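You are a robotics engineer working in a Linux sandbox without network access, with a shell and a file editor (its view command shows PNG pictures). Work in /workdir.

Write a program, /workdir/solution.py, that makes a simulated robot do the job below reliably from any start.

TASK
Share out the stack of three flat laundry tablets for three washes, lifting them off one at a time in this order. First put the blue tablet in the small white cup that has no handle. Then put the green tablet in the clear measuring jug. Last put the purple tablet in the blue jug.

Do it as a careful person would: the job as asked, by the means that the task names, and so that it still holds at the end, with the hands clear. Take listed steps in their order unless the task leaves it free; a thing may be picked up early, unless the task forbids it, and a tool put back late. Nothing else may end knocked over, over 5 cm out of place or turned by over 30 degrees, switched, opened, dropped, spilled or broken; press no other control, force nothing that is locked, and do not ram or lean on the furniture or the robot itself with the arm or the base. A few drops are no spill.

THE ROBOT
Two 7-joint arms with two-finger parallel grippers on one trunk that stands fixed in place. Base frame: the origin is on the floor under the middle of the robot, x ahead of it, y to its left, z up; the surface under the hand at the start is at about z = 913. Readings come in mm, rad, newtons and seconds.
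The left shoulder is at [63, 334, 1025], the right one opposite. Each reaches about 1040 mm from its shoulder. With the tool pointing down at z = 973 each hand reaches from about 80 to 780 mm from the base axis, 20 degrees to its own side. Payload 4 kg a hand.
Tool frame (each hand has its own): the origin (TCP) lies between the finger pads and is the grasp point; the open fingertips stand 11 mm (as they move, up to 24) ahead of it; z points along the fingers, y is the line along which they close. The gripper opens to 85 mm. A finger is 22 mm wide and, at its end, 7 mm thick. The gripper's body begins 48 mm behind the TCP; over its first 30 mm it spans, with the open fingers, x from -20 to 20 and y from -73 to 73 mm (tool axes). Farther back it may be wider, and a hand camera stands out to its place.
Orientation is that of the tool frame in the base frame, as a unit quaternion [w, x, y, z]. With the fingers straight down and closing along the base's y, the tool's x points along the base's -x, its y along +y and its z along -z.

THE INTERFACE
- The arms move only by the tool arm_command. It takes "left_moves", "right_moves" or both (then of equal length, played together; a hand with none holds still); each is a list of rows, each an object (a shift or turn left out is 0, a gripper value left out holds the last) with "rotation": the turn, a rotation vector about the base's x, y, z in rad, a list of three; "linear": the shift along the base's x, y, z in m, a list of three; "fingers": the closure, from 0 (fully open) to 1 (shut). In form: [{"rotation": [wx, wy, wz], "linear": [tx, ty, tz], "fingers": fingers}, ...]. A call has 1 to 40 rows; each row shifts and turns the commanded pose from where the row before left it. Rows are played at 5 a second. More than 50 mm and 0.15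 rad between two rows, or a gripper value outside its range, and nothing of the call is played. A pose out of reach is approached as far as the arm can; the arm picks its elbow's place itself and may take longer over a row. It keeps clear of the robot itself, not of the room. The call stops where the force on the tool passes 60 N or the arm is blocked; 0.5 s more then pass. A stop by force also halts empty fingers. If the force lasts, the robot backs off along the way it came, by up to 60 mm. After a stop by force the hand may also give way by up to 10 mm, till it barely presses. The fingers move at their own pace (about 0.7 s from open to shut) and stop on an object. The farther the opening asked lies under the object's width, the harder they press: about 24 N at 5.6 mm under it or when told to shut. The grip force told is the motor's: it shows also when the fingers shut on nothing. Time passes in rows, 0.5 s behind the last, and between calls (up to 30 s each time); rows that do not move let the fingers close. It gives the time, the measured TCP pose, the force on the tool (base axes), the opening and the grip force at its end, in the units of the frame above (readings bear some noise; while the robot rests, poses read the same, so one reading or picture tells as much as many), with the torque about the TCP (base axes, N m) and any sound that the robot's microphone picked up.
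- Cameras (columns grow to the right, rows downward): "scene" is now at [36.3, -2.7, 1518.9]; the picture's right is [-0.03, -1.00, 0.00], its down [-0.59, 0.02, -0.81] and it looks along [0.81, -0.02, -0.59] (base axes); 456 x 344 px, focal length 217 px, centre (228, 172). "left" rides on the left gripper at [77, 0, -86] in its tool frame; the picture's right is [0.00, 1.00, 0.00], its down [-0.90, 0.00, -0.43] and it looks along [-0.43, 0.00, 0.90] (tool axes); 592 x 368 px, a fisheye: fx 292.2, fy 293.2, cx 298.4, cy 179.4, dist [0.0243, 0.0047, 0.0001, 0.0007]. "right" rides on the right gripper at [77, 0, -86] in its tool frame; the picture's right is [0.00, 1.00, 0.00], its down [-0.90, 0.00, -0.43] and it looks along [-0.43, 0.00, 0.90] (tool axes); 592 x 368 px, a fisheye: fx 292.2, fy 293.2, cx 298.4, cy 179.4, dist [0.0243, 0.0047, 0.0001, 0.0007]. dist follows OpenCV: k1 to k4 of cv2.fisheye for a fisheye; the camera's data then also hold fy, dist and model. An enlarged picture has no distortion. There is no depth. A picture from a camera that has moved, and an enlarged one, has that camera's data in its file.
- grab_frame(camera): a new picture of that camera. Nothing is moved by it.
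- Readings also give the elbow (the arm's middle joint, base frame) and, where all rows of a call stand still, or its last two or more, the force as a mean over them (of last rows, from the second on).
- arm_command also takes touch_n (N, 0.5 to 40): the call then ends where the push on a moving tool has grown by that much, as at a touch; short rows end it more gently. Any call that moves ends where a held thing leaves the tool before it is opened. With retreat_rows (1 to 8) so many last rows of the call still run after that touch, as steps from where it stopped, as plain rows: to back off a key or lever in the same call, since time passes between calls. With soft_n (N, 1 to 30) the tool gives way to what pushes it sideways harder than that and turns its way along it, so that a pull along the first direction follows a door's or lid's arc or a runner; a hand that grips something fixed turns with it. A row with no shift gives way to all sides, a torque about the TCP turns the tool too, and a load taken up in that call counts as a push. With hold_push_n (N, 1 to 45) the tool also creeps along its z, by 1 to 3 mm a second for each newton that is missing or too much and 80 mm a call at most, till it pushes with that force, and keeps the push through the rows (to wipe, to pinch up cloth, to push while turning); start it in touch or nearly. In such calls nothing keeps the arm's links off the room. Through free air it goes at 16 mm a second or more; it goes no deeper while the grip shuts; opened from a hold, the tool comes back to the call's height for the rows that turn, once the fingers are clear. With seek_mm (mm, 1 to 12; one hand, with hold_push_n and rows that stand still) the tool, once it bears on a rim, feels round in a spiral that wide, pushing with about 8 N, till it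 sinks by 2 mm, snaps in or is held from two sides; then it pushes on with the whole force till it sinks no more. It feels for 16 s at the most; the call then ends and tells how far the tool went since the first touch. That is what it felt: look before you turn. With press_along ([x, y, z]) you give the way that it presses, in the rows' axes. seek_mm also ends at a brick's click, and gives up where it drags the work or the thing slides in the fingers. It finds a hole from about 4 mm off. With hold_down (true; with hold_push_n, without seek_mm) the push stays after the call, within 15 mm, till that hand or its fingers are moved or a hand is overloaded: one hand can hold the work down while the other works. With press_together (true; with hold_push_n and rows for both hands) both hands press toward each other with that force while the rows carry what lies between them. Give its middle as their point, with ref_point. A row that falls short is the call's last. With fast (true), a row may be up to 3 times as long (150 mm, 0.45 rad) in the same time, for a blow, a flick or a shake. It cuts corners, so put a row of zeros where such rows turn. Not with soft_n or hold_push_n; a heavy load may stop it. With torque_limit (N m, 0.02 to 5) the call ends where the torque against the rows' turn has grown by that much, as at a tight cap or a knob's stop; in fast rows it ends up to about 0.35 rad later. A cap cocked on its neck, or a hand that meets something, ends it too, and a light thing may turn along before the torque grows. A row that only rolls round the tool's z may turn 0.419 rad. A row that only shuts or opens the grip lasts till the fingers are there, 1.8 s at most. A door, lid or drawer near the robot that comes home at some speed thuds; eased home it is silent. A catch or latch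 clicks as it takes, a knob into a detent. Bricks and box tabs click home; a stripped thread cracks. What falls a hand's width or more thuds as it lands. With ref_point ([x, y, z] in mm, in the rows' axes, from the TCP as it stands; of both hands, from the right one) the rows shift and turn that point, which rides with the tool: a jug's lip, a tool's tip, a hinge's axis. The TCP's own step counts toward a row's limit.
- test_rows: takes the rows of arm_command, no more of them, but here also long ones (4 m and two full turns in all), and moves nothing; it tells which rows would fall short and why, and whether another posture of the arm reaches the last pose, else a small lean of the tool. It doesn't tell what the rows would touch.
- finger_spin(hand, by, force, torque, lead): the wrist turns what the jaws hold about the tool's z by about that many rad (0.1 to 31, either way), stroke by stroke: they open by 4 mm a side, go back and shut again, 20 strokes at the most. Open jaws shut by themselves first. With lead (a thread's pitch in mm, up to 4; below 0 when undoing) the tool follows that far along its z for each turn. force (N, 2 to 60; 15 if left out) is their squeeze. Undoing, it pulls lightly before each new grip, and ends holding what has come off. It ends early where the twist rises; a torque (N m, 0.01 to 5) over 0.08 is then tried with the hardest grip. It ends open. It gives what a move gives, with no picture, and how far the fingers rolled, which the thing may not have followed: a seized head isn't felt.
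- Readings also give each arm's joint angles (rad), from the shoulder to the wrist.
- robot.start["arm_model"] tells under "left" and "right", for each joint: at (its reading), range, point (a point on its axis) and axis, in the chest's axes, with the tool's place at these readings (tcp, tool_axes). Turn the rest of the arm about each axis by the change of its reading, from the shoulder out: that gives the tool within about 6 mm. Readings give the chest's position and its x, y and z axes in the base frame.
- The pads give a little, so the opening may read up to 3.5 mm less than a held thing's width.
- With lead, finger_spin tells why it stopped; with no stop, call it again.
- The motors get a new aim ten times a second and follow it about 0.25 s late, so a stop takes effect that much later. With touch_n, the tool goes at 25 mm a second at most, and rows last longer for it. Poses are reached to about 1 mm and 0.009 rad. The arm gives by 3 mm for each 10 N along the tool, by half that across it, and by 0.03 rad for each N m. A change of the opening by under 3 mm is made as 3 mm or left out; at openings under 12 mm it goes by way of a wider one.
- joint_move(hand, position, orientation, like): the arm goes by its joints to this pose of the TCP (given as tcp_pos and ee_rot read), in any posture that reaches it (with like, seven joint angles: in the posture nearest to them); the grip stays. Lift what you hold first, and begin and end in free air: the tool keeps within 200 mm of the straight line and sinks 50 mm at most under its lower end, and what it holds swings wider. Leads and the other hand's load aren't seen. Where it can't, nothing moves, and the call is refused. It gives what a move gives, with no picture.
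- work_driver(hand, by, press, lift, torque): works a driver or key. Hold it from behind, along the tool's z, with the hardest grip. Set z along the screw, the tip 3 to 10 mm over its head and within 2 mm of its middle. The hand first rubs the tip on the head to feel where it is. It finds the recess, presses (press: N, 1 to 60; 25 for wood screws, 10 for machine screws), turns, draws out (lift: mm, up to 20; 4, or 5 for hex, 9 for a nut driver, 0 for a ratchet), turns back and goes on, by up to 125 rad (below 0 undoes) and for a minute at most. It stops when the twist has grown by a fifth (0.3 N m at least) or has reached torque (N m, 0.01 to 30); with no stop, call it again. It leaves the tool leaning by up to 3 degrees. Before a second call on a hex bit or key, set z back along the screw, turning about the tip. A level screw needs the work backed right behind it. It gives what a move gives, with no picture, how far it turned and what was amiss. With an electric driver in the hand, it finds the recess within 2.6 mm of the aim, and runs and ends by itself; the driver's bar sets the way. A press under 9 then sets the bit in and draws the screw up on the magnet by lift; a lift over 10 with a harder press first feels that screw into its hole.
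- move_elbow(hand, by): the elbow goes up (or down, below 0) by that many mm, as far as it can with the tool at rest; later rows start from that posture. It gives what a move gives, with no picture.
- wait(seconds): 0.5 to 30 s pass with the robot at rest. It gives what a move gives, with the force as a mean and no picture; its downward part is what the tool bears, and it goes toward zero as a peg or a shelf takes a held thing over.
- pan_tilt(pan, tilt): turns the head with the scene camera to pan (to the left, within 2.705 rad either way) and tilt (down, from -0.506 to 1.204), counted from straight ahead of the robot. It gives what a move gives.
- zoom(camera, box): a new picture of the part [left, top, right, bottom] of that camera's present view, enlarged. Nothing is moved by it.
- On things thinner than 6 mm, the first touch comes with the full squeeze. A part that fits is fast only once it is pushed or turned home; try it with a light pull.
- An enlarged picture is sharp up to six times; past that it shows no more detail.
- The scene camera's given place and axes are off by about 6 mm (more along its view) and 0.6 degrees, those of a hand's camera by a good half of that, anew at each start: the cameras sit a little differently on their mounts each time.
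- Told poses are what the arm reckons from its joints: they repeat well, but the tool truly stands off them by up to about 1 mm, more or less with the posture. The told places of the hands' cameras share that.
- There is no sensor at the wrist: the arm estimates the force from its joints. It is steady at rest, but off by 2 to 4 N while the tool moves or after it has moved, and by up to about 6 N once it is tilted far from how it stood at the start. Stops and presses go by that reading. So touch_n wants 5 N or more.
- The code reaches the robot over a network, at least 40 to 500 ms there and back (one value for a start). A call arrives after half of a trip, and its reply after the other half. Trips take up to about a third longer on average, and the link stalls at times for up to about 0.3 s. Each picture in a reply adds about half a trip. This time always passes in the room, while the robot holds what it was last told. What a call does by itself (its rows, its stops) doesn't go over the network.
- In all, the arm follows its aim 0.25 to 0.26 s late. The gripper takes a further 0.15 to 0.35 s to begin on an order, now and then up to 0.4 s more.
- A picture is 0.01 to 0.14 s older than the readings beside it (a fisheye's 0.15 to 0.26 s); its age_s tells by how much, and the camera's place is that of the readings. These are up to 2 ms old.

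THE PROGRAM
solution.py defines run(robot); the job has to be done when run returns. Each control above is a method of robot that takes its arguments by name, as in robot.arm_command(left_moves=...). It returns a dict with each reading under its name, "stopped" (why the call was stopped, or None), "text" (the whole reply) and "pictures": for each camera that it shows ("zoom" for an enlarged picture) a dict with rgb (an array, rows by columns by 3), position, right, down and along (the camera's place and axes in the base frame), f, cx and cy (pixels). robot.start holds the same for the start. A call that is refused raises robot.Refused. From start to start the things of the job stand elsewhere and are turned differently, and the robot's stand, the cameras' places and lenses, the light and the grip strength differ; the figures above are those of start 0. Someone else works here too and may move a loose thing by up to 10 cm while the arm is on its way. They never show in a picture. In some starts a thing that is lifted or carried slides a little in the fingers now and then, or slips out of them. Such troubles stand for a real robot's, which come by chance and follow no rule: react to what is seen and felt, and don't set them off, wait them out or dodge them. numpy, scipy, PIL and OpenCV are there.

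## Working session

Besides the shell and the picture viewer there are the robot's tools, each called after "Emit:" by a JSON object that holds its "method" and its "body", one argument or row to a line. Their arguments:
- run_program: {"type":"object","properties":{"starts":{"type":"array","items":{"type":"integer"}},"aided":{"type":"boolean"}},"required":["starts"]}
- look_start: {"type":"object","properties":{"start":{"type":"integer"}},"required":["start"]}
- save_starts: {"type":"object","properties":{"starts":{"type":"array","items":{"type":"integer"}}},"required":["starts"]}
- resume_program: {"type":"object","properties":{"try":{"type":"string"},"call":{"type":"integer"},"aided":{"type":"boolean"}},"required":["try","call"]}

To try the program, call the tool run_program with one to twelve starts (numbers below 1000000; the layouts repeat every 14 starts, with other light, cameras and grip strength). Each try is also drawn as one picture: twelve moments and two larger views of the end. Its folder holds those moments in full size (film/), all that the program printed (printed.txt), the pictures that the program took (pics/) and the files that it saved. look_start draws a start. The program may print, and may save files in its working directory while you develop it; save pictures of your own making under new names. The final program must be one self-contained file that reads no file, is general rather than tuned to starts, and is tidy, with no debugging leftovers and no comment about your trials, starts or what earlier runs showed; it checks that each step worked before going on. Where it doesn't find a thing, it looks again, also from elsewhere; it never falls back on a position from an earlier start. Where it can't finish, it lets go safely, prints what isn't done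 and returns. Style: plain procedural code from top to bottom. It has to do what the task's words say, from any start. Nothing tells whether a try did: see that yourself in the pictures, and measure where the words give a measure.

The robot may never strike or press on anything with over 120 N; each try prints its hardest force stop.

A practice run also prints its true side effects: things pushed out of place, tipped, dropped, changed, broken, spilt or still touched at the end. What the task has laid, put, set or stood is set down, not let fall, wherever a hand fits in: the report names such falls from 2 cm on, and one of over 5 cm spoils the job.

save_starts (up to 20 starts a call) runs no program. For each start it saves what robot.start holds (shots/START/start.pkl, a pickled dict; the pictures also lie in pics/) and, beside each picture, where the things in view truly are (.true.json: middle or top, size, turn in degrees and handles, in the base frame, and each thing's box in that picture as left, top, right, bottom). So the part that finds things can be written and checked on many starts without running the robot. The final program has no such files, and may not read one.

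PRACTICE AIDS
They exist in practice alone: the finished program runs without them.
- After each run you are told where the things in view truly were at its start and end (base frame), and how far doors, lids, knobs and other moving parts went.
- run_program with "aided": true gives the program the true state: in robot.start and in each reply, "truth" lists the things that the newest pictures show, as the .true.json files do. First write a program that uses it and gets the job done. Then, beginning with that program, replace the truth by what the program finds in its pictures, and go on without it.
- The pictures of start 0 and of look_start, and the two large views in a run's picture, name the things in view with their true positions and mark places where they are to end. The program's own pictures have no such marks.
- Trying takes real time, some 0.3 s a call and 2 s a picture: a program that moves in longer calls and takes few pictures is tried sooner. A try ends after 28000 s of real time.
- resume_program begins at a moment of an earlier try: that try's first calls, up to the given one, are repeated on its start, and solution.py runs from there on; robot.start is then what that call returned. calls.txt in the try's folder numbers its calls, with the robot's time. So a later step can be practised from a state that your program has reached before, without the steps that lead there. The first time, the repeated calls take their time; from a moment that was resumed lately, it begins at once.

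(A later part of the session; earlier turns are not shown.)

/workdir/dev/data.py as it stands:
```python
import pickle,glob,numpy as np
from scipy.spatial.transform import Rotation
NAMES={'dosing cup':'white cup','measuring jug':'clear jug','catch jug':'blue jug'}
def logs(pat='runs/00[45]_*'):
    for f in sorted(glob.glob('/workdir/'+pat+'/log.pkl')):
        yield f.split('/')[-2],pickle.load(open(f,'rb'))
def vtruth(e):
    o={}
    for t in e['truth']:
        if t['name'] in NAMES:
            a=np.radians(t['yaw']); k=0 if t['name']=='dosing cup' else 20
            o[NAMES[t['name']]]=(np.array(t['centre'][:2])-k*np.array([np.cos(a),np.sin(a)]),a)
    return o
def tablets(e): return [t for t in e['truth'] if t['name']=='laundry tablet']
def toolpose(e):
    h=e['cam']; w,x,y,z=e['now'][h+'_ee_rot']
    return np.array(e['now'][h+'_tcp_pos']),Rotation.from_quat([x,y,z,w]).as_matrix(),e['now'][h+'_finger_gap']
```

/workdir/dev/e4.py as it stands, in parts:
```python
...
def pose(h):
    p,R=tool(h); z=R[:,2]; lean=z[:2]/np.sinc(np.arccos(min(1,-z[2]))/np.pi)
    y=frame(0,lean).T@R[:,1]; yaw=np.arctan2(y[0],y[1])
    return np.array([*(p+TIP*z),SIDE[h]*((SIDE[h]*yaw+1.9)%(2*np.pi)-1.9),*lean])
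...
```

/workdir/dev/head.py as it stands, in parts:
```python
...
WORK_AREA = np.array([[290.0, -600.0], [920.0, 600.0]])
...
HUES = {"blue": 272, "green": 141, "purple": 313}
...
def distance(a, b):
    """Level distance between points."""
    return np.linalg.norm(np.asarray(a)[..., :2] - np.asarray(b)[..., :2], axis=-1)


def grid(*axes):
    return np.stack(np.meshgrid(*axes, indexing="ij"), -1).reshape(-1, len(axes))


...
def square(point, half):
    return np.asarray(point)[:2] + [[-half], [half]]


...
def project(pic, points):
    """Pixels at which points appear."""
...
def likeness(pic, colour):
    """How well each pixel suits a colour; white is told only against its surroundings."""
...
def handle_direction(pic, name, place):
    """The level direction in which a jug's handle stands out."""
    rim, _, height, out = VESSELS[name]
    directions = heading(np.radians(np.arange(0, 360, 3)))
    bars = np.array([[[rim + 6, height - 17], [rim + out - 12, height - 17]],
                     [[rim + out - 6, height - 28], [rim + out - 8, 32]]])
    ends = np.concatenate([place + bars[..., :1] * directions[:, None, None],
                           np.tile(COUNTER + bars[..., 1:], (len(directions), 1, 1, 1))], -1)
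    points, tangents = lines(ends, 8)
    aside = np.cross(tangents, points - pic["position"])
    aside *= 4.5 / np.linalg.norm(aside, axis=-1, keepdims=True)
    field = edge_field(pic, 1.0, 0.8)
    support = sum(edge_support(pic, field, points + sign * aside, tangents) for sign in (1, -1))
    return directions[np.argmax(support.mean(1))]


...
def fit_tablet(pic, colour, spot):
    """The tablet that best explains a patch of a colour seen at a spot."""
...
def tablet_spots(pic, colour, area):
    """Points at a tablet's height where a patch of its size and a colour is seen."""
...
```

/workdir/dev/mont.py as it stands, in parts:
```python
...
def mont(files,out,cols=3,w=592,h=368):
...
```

View /workdir/view/a.png

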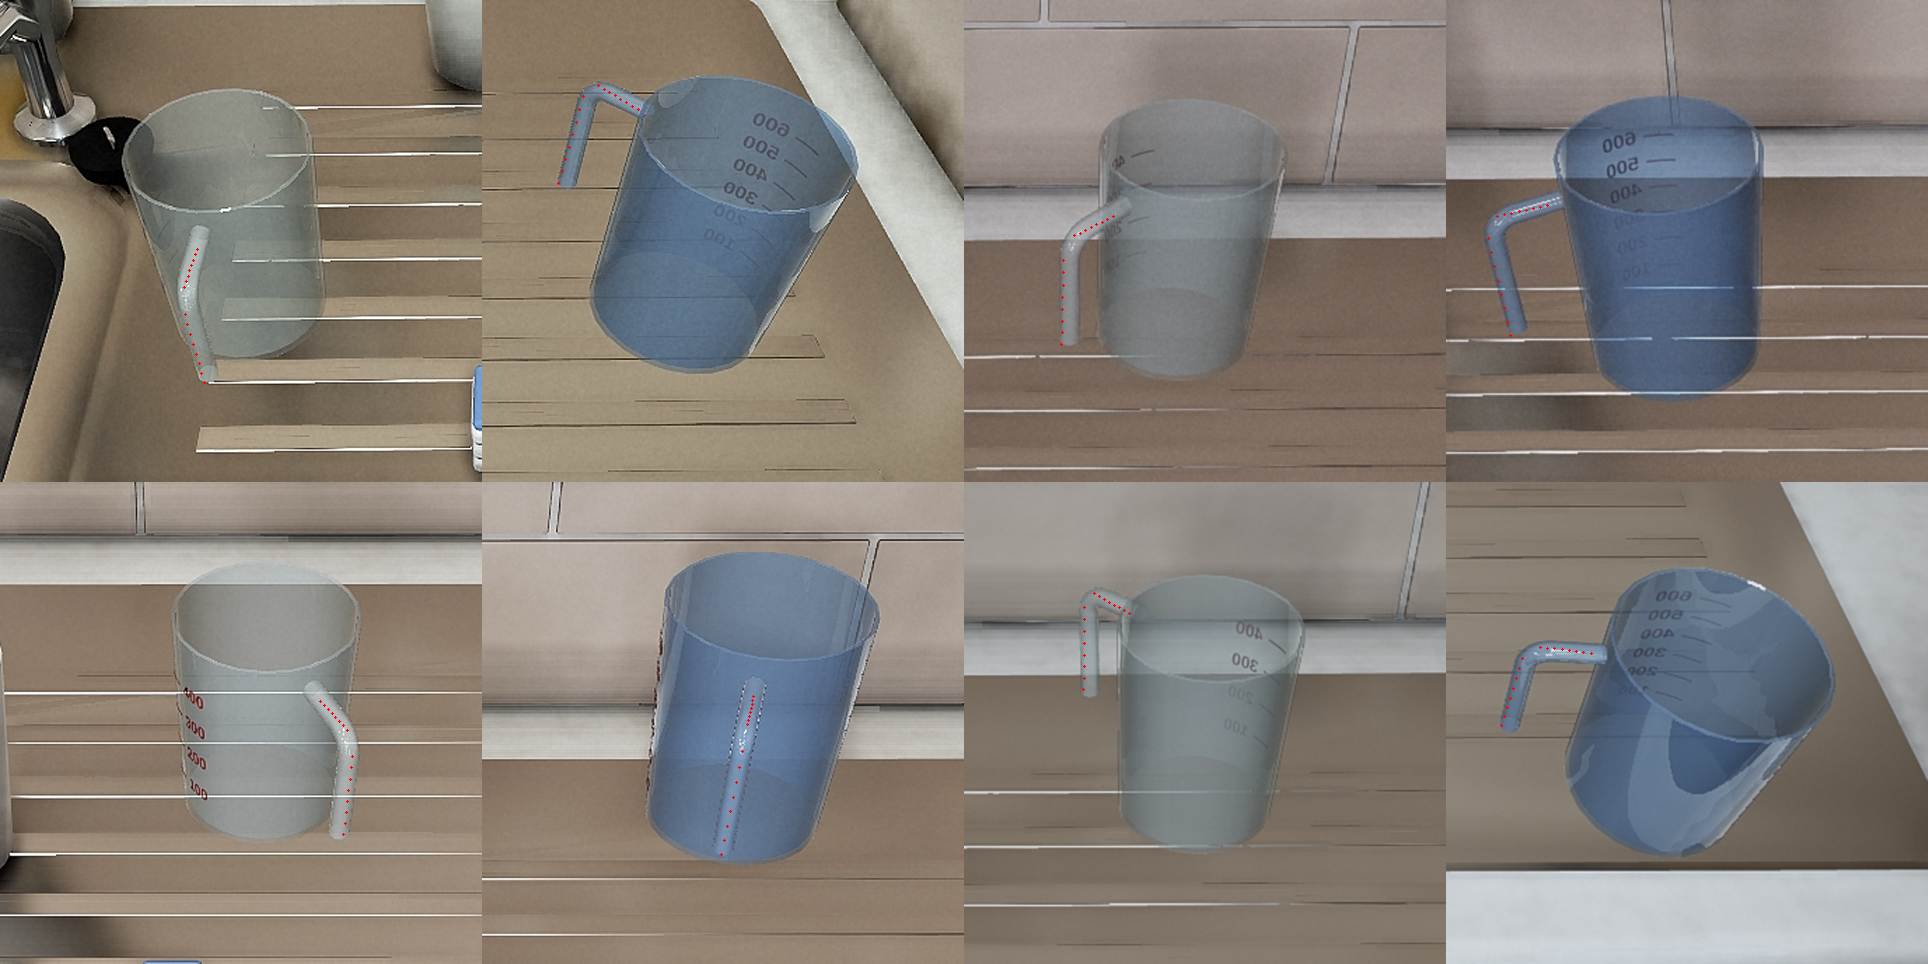

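```bash
cd /workdir; sed -i 's/\[rim + out - 8, 32\]/[rim + out - 10, 34]/; s/aside \*= 4.5/aside *= 4/' dev/head.py
cat > /tmp/i.py <<'E'
import sys,time; sys.path.insert(0,'dev')
from data import *; from head import *
cal=pickle.load(open('/tmp/cal.pkl','rb'))
res=[]; t0=time.time(); tags=sys.argv[1].split(','); miss=[]
for n,L in logs('runs/00[456]_*'):
    for i,e in enumerate(L):
        tag=e['tag'].rstrip('012')
        if tag not in tags or not tablets(e): continue
        pic=dict(e['pic']); area=WORK_AREA
        if e['cam']!='scene':
            p,R,gap=toolpose(e); pic['position']=p+R@(np.array([77,0,-86.5])+cal[n,e['cam']]); area=square(p,130)
        T=tablets(e); top=[t for t in T if not any(distance(t['centre'],u['centre'])<10 and u['centre'][2]>t['centre'][2] for u in T)]
        want='white' if any(t['tilt']==180 for t in top) else list(HUES)[int(e['tag'][-1])] if e['tag'][-1] in '012' else 'blue'
        got=False
        for colour in {want,'white'}:
            for s in tablet_spots(pic,colour,area):
                f=fit_tablet(pic,colour,s); t=min(top,key=lambda t:distance(t['centre'],f.centre)); d=f.centre-t['centre']
                true=distance(d,[0,0])<(28 if e['cam']=='scene' else 14) and (colour=='white')==(t['tilt']==180)
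                got|=true and colour==want
                res.append(dict(n=n,i=i,tag=tag,colour=colour,true=true,q=f.quality,e=f.edges,d=d,flat=not f.pose[3:5].any(),c=f.centre,yaw=np.degrees(np.arcsin(np.sin(f.pose[2]-np.radians(t['yaw']))))))
        if not got: miss.append((n[9:],e['tag']))
pickle.dump(res,open('/tmp/res_%s.pkl'%tags[0],'wb'))
np.set_printoptions(suppress=True,linewidth=150)
print('miss',miss,time.time()-t0)
for tag in tags:
    for w in(False,True):
        for tr in(True,False):
            r=[x for x in res if x['tag']==tag and (x['colour']=='white')==w and x['true']==tr]
            if not r: continue
            a=np.array([[x['q'],x['e'],*x['d'],x['yaw']] for x in r])
            if tr: print(tag,'white' if w else 'col',len(r),'notflat',sum(not x['flat'] for x in r),'badlevel',sum(abs(a[:,4])>3),np.percentile(a,[0,50,100],axis=0).round(2).T.tolist())
            else: print('   false',tag,w,len(r),[(x['n'][9:],x['i'],round(x['q'],2),round(x['e'],1),x['flat'],x['d'][:2].round().tolist()) for x in sorted(r,key=lambda x:-x['q'])[:5]])
E
(timeout 560 python3 /tmp/i.py tile,zoom,wide,hover > /tmp/o1 &  timeout 560 python3 /tmp/i.py low,around > /tmp/o2; wait); cat /tmp/o1 /tmp/o2
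```

```text
miss [('10', 'tile'), ('10', 'hover2'), ('12', 'hover2'), ('13', 'hover2')] 161.00095129013062
tile col 35 notflat 0 badlevel 17 [[0.98, 1.0, 1.0], [4.11, 5.77, 8.58], [-5.4, 8.94, 19.99], [-10.94, 1.79, 7.68], [-21.5, 0.5, 0.5], [-0.86, 0.0, 1.29]]
   false tile False 57 [('8', 4, np.float64(0.57), np.float64(2.9), False, [136.0, -116.0]), ('13', 3, np.float64(0.44), np.float64(1.8), False, [112.0, -154.0]), ('101', 2, np.float64(0.42), np.float64(1.7), False, [248.0, 114.0]), ('103', 2, np.float64(0.36), np.float64(2.2), False, [-60.0, -273.0]), ('7', 4, np.float64(0.33), np.float64(1.7), False, [329.0, -373.0])]
   false tile True 108 [('100', 1, np.float64(0.94), np.float64(3.1), False, [315.0, 328.0]), ('4', 3, np.float64(0.89), np.float64(3.0), False, [339.0, 329.0]), ('7', 3, np.float64(0.88), np.float64(4.1), False, [327.0, 331.0]), ('10', 3, np.float64(0.88), np.float64(2.5), True, [300.0, 280.0]), ('2', 3, np.float64(0.84), np.float64(3.8), False, [314.0, 326.0])]
zoom col 11 notflat 0 badlevel 4 [[1.0, 1.0, 1.0], [4.74, 5.98, 10.27], [-4.42, 4.47, 10.0], [-10.81, 2.13, 9.22], [-10.5, 0.5, 11.5], [-0.43, 0.29, 1.15]]
   false zoom False 4 [('103', 12, np.float64(0.69), np.float64(2.4), False, [-68.0, -99.0]), ('100', 17, np.float64(0.24), np.float64(1.1), False, [42.0, -108.0]), ('101', 7, np.float64(0.18), np.float64(1.2), False, [148.0, 30.0]), ('100', 17, np.float64(-0.0), np.float64(0.1), True, [101.0, -139.0])]
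zoom white 2 notflat 0 badlevel 1 [[0.98, 0.99, 1.0], [4.01, 4.19, 4.36], [-16.17, -12.35, -8.53], [6.51, 8.06, 9.61], [0.5, 6.0, 11.5], [-2.88, -1.87, -0.86]]
   false zoom True 17 [('102', 7, np.float64(0.73), np.float64(4.5), False, [-20.0, -11.0]), ('100', 7, np.float64(0.72), np.float64(3.3), False, [-18.0, 1.0]), ('101', 7, np.float64(0.59), np.float64(2.1), False, [-27.0, 9.0]), ('103', 7, np.float64(0.39), np.float64(2.4), False, [31.0, 104.0]), ('103', 7, np.float64(0.34), np.float64(4.7), False, [31.0, 36.0])]
wide col 11 notflat 0 badlevel 3 [[1.0, 1.0, 1.0], [3.67, 5.14, 7.21], [-5.4, 5.33, 15.91], [-12.55, 2.5, 9.22], [-10.5, 0.5, 0.5], [0.0, 0.59, 1.57]]
   false wide False 18 [('101', 21, np.float64(0.39), np.float64(1.5), False, [252.0, 114.0]), ('103', 11, np.float64(0.36), np.float64(2.2), False, [-49.0, -108.0]), ('101', 21, np.float64(0.23), np.float64(1.4), False, [136.0, 28.0]), ('101', 6, np.float64(0.22), np.float64(1.4), False, [136.0, 28.0]), ('101', 11, np.float64(0.2), np.float64(2.7), False, [285.0, 108.0])]
wide white 2 notflat 0 badlevel 1 [[0.89, 0.9, 0.91], [4.0, 4.06, 4.13], [-19.35, -13.05, -6.75], [7.43, 9.01, 10.59], [0.5, 6.0, 11.5], [-4.13, -3.36, -2.58]]
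   false wide True 37 [('100', 6, np.float64(0.95), np.float64(3.0), False, [315.0, 328.0]), ('103', 6, np.float64(0.78), np.float64(3.9), False, [308.0, 332.0]), ('102', 6, np.float64(0.71), np.float64(2.9), True, [339.0, 322.0]), ('101', 6, np.float64(0.69), np.float64(2.5), True, [286.0, 331.0]), ('101', 21, np.float64(0.65), np.float64(1.5), False, [-4.0, 444.0])]
hover col 57 notflat 0 badlevel 8 [[1.0, 1.0, 1.0], [3.73, 5.03, 6.99], [-3.18, 1.41, 6.08], [-2.56, 0.16, 3.1], [-10.5, 0.5, 11.5], [-2.01, -0.0, 1.15]]
   false hover False 6 [('100', 18, np.float64(0.32), np.float64(1.4), False, [70.0, -112.0]), ('103', 13, np.float64(0.23), np.float64(1.0), False, [-132.0, -106.0]), ('103', 13, np.float64(0.16), np.float64(1.7), False, [-87.0, -130.0]), ('8', 5, np.float64(0.09), np.float64(2.2), False, [113.0, -125.0]), ('100', 18, np.float64(0.06), np.float64(0.6), True, [137.0, -126.0])]
hover white 2 notflat 0 badlevel 0 [[1.0, 1.0, 1.0], [4.22, 4.22, 4.23], [-0.78, -0.42, -0.06], [0.27, 0.42, 0.58], [0.5, 0.5, 0.5], [-0.73, 0.07, 0.86]]
   false hover True 179 [('7', 5, np.float64(0.85), np.float64(2.3), False, [-21.0, -0.0]), ('11', 14, np.float64(0.73), np.float64(3.1), False, [-22.0, 0.0]), ('8', 5, np.float64(0.72), np.float64(4.7), False, [-20.0, 1.0]), ('11', 5, np.float64(0.7), np.float64(4.3), False, [-20.0, -0.0]), ('1', 5, np.float64(0.68), np.float64(3.3), False, [-21.0, 0.0])]
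miss [('12', 'low2'), ('12', 'around2'), ('13', 'low2'), ('13', 'around2'), ('2', 'low2'), ('8', 'low2'), ('101', 'low0'), ('101', 'around0'), ('101', 'low1'), ('101', 'around1')] 134.79380202293396
low col 52 notflat 0 badlevel 0 [[1.0, 1.0, 1.0], [3.44, 5.15, 7.15], [-8.35, 1.69, 3.06], [-1.71, 0.09, 1.24], [0.5, 0.5, 0.5], [-1.15, -0.0, 1.29]]
   false low False 7 [('2', 23, np.float64(1.0), np.float64(5.7), True, [1.0, 39.0]), ('8', 23, np.float64(1.0), np.float64(7.0), True, [22.0, -41.0]), ('103', 14, np.float64(0.28), np.float64(1.4), False, [-126.0, -97.0]), ('103', 14, np.float64(0.26), np.float64(1.1), False, [-91.0, -131.0]), ('10', 6, np.float64(0.12), np.float64(0.6), True, [-46.0, -106.0])]
   false low True 174 [('8', 15, np.float64(1.0), np.float64(0.8), False, [-23.0, -0.0]), ('11', 6, np.float64(0.82), np.float64(4.1), False, [-16.0, -0.0]), ('8', 6, np.float64(0.82), np.float64(4.2), False, [-16.0, 1.0]), ('6', 6, np.float64(0.75), np.float64(1.4), False, [66.0, 101.0]), ('101', 14, np.float64(0.71), np.float64(1.2), False, [-23.0, -2.0])]
around col 51 notflat 0 badlevel 0 [[1.0, 1.0, 1.0], [3.39, 5.26, 7.4], [-0.28, 1.61, 2.93], [-1.37, 0.06, 2.0], [0.5, 0.5, 0.5], [-0.86, -0.0, 0.86]]
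   false around False 3 [('103', 15, np.float64(0.24), np.float64(1.2), False, [-61.0, -128.0]), ('10', 8, np.float64(0.18), np.float64(0.9), False, [-47.0, -100.0]), ('100', 20, np.float64(-0.02), np.float64(1.0), True, [130.0, -92.0])]
   false around True 165 [('3', 25, np.float64(0.92), np.float64(0.1), False, [-76.0, -0.0]), ('11', 8, np.float64(0.92), np.float64(3.6), False, [-15.0, 0.0]), ('8', 16, np.float64(0.89), np.float64(2.2), False, [-26.0, 1.0]), ('13', 16, np.float64(0.88), np.float64(1.8), False, [-26.0, 1.0]), ('2', 28, np.float64(0.87), np.float64(0.2), False, [-78.0, 9.0])]
```

```bash
cd /workdir; cat > /tmp/a.py <<'E'
import sys; sys.path.insert(0,'dev')
from data import *; from mont import mont; from head import *
cal=pickle.load(open('/tmp/cal.pkl','rb'))
ims=[]; LL={n:L for n,L in logs('runs/00[456]_*')}
def draw(pic,f,col=(0,0,255),w=60):
    c=project(pic,f.centre).astype(int); im=cv2.copyMakeBorder(pic['rgb'][...,::-1],w,w,w,w,0)[c[1]:c[1]+2*w,c[0]:c[0]+2*w]; s=360/(2*w); im=cv2.resize(im,None,fx=s,fy=s,interpolation=cv2.INTER_CUBIC)
    P=((project(pic,f.centre+(grid([-1,1],[-1,1],[-1,1])*TABLET/2)@f.axes.T)-c+w+.5)*s).astype(int)
    for a in range(8):
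        for b in (1,2,4):
            if a&b==0: cv2.line(im,tuple(P[a]),tuple(P[a|b]),col,1)
    cv2.putText(im,'%.2f %.1f %s'%(f.quality,f.edges,np.degrees(f.pose[3:5]).round()),(4,16),0,.5,(0,255,255),1); return im
for n,i in [('006_start100',1),('005_start4',3),('004_start10',3),('006_start102',6),('006_start101',21)]:
    pic=LL[n][i]['pic']; f=max((fit_tablet(pic,'white',s) for s in tablet_spots(pic,'white',WORK_AREA)),key=lambda f:f.quality*(f.centre[1]>50)); ims.append(draw(pic,f,w=40))
for e in LL['006_start101']:
    if e['tag'][:-1] in('low','around') and any(t['tilt']==180 for t in tablets(e)):
        pic=dict(e['pic']); p,R,gap=toolpose(e); pic['position']=p+R@(np.array([77,0,-86.5])+cal['006_start101',e['cam']])
        print(e['tag'],(tablet_spots(pic,'white',square(p,130))-p).round().tolist())
        f=fit_tablet(pic,'white',np.array([*p[:2],924])); ims.append(draw(pic,f,w=80))
        l=likeness(pic,'white'); ims.append(cv2.cvtColor(np.clip((l-np.median(l))*100+128,0,255).astype(np.uint8),cv2.COLOR_GRAY2BGR)[40:368,130:458])
mont(ims,'view/a.png',5,360,360)
E
python3 /tmp/a.py
```

```text
low0 [[118.0, -72.0, -48.0], [-100.0, -38.0, -48.0], [124.0, -130.0, -48.0]]
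around0 [[94.0, -110.0, -16.0], [82.0, 22.0, -16.0], [68.0, -50.0, -16.0]]
low1 [[-118.0, -130.0, -48.0], [-86.0, 4.0, -48.0], [130.0, -80.0, -48.0]]
around1 [[-112.0, -98.0, -16.0], [122.0, 72.0, -16.0], [-82.0, 14.0, -16.0]]
```

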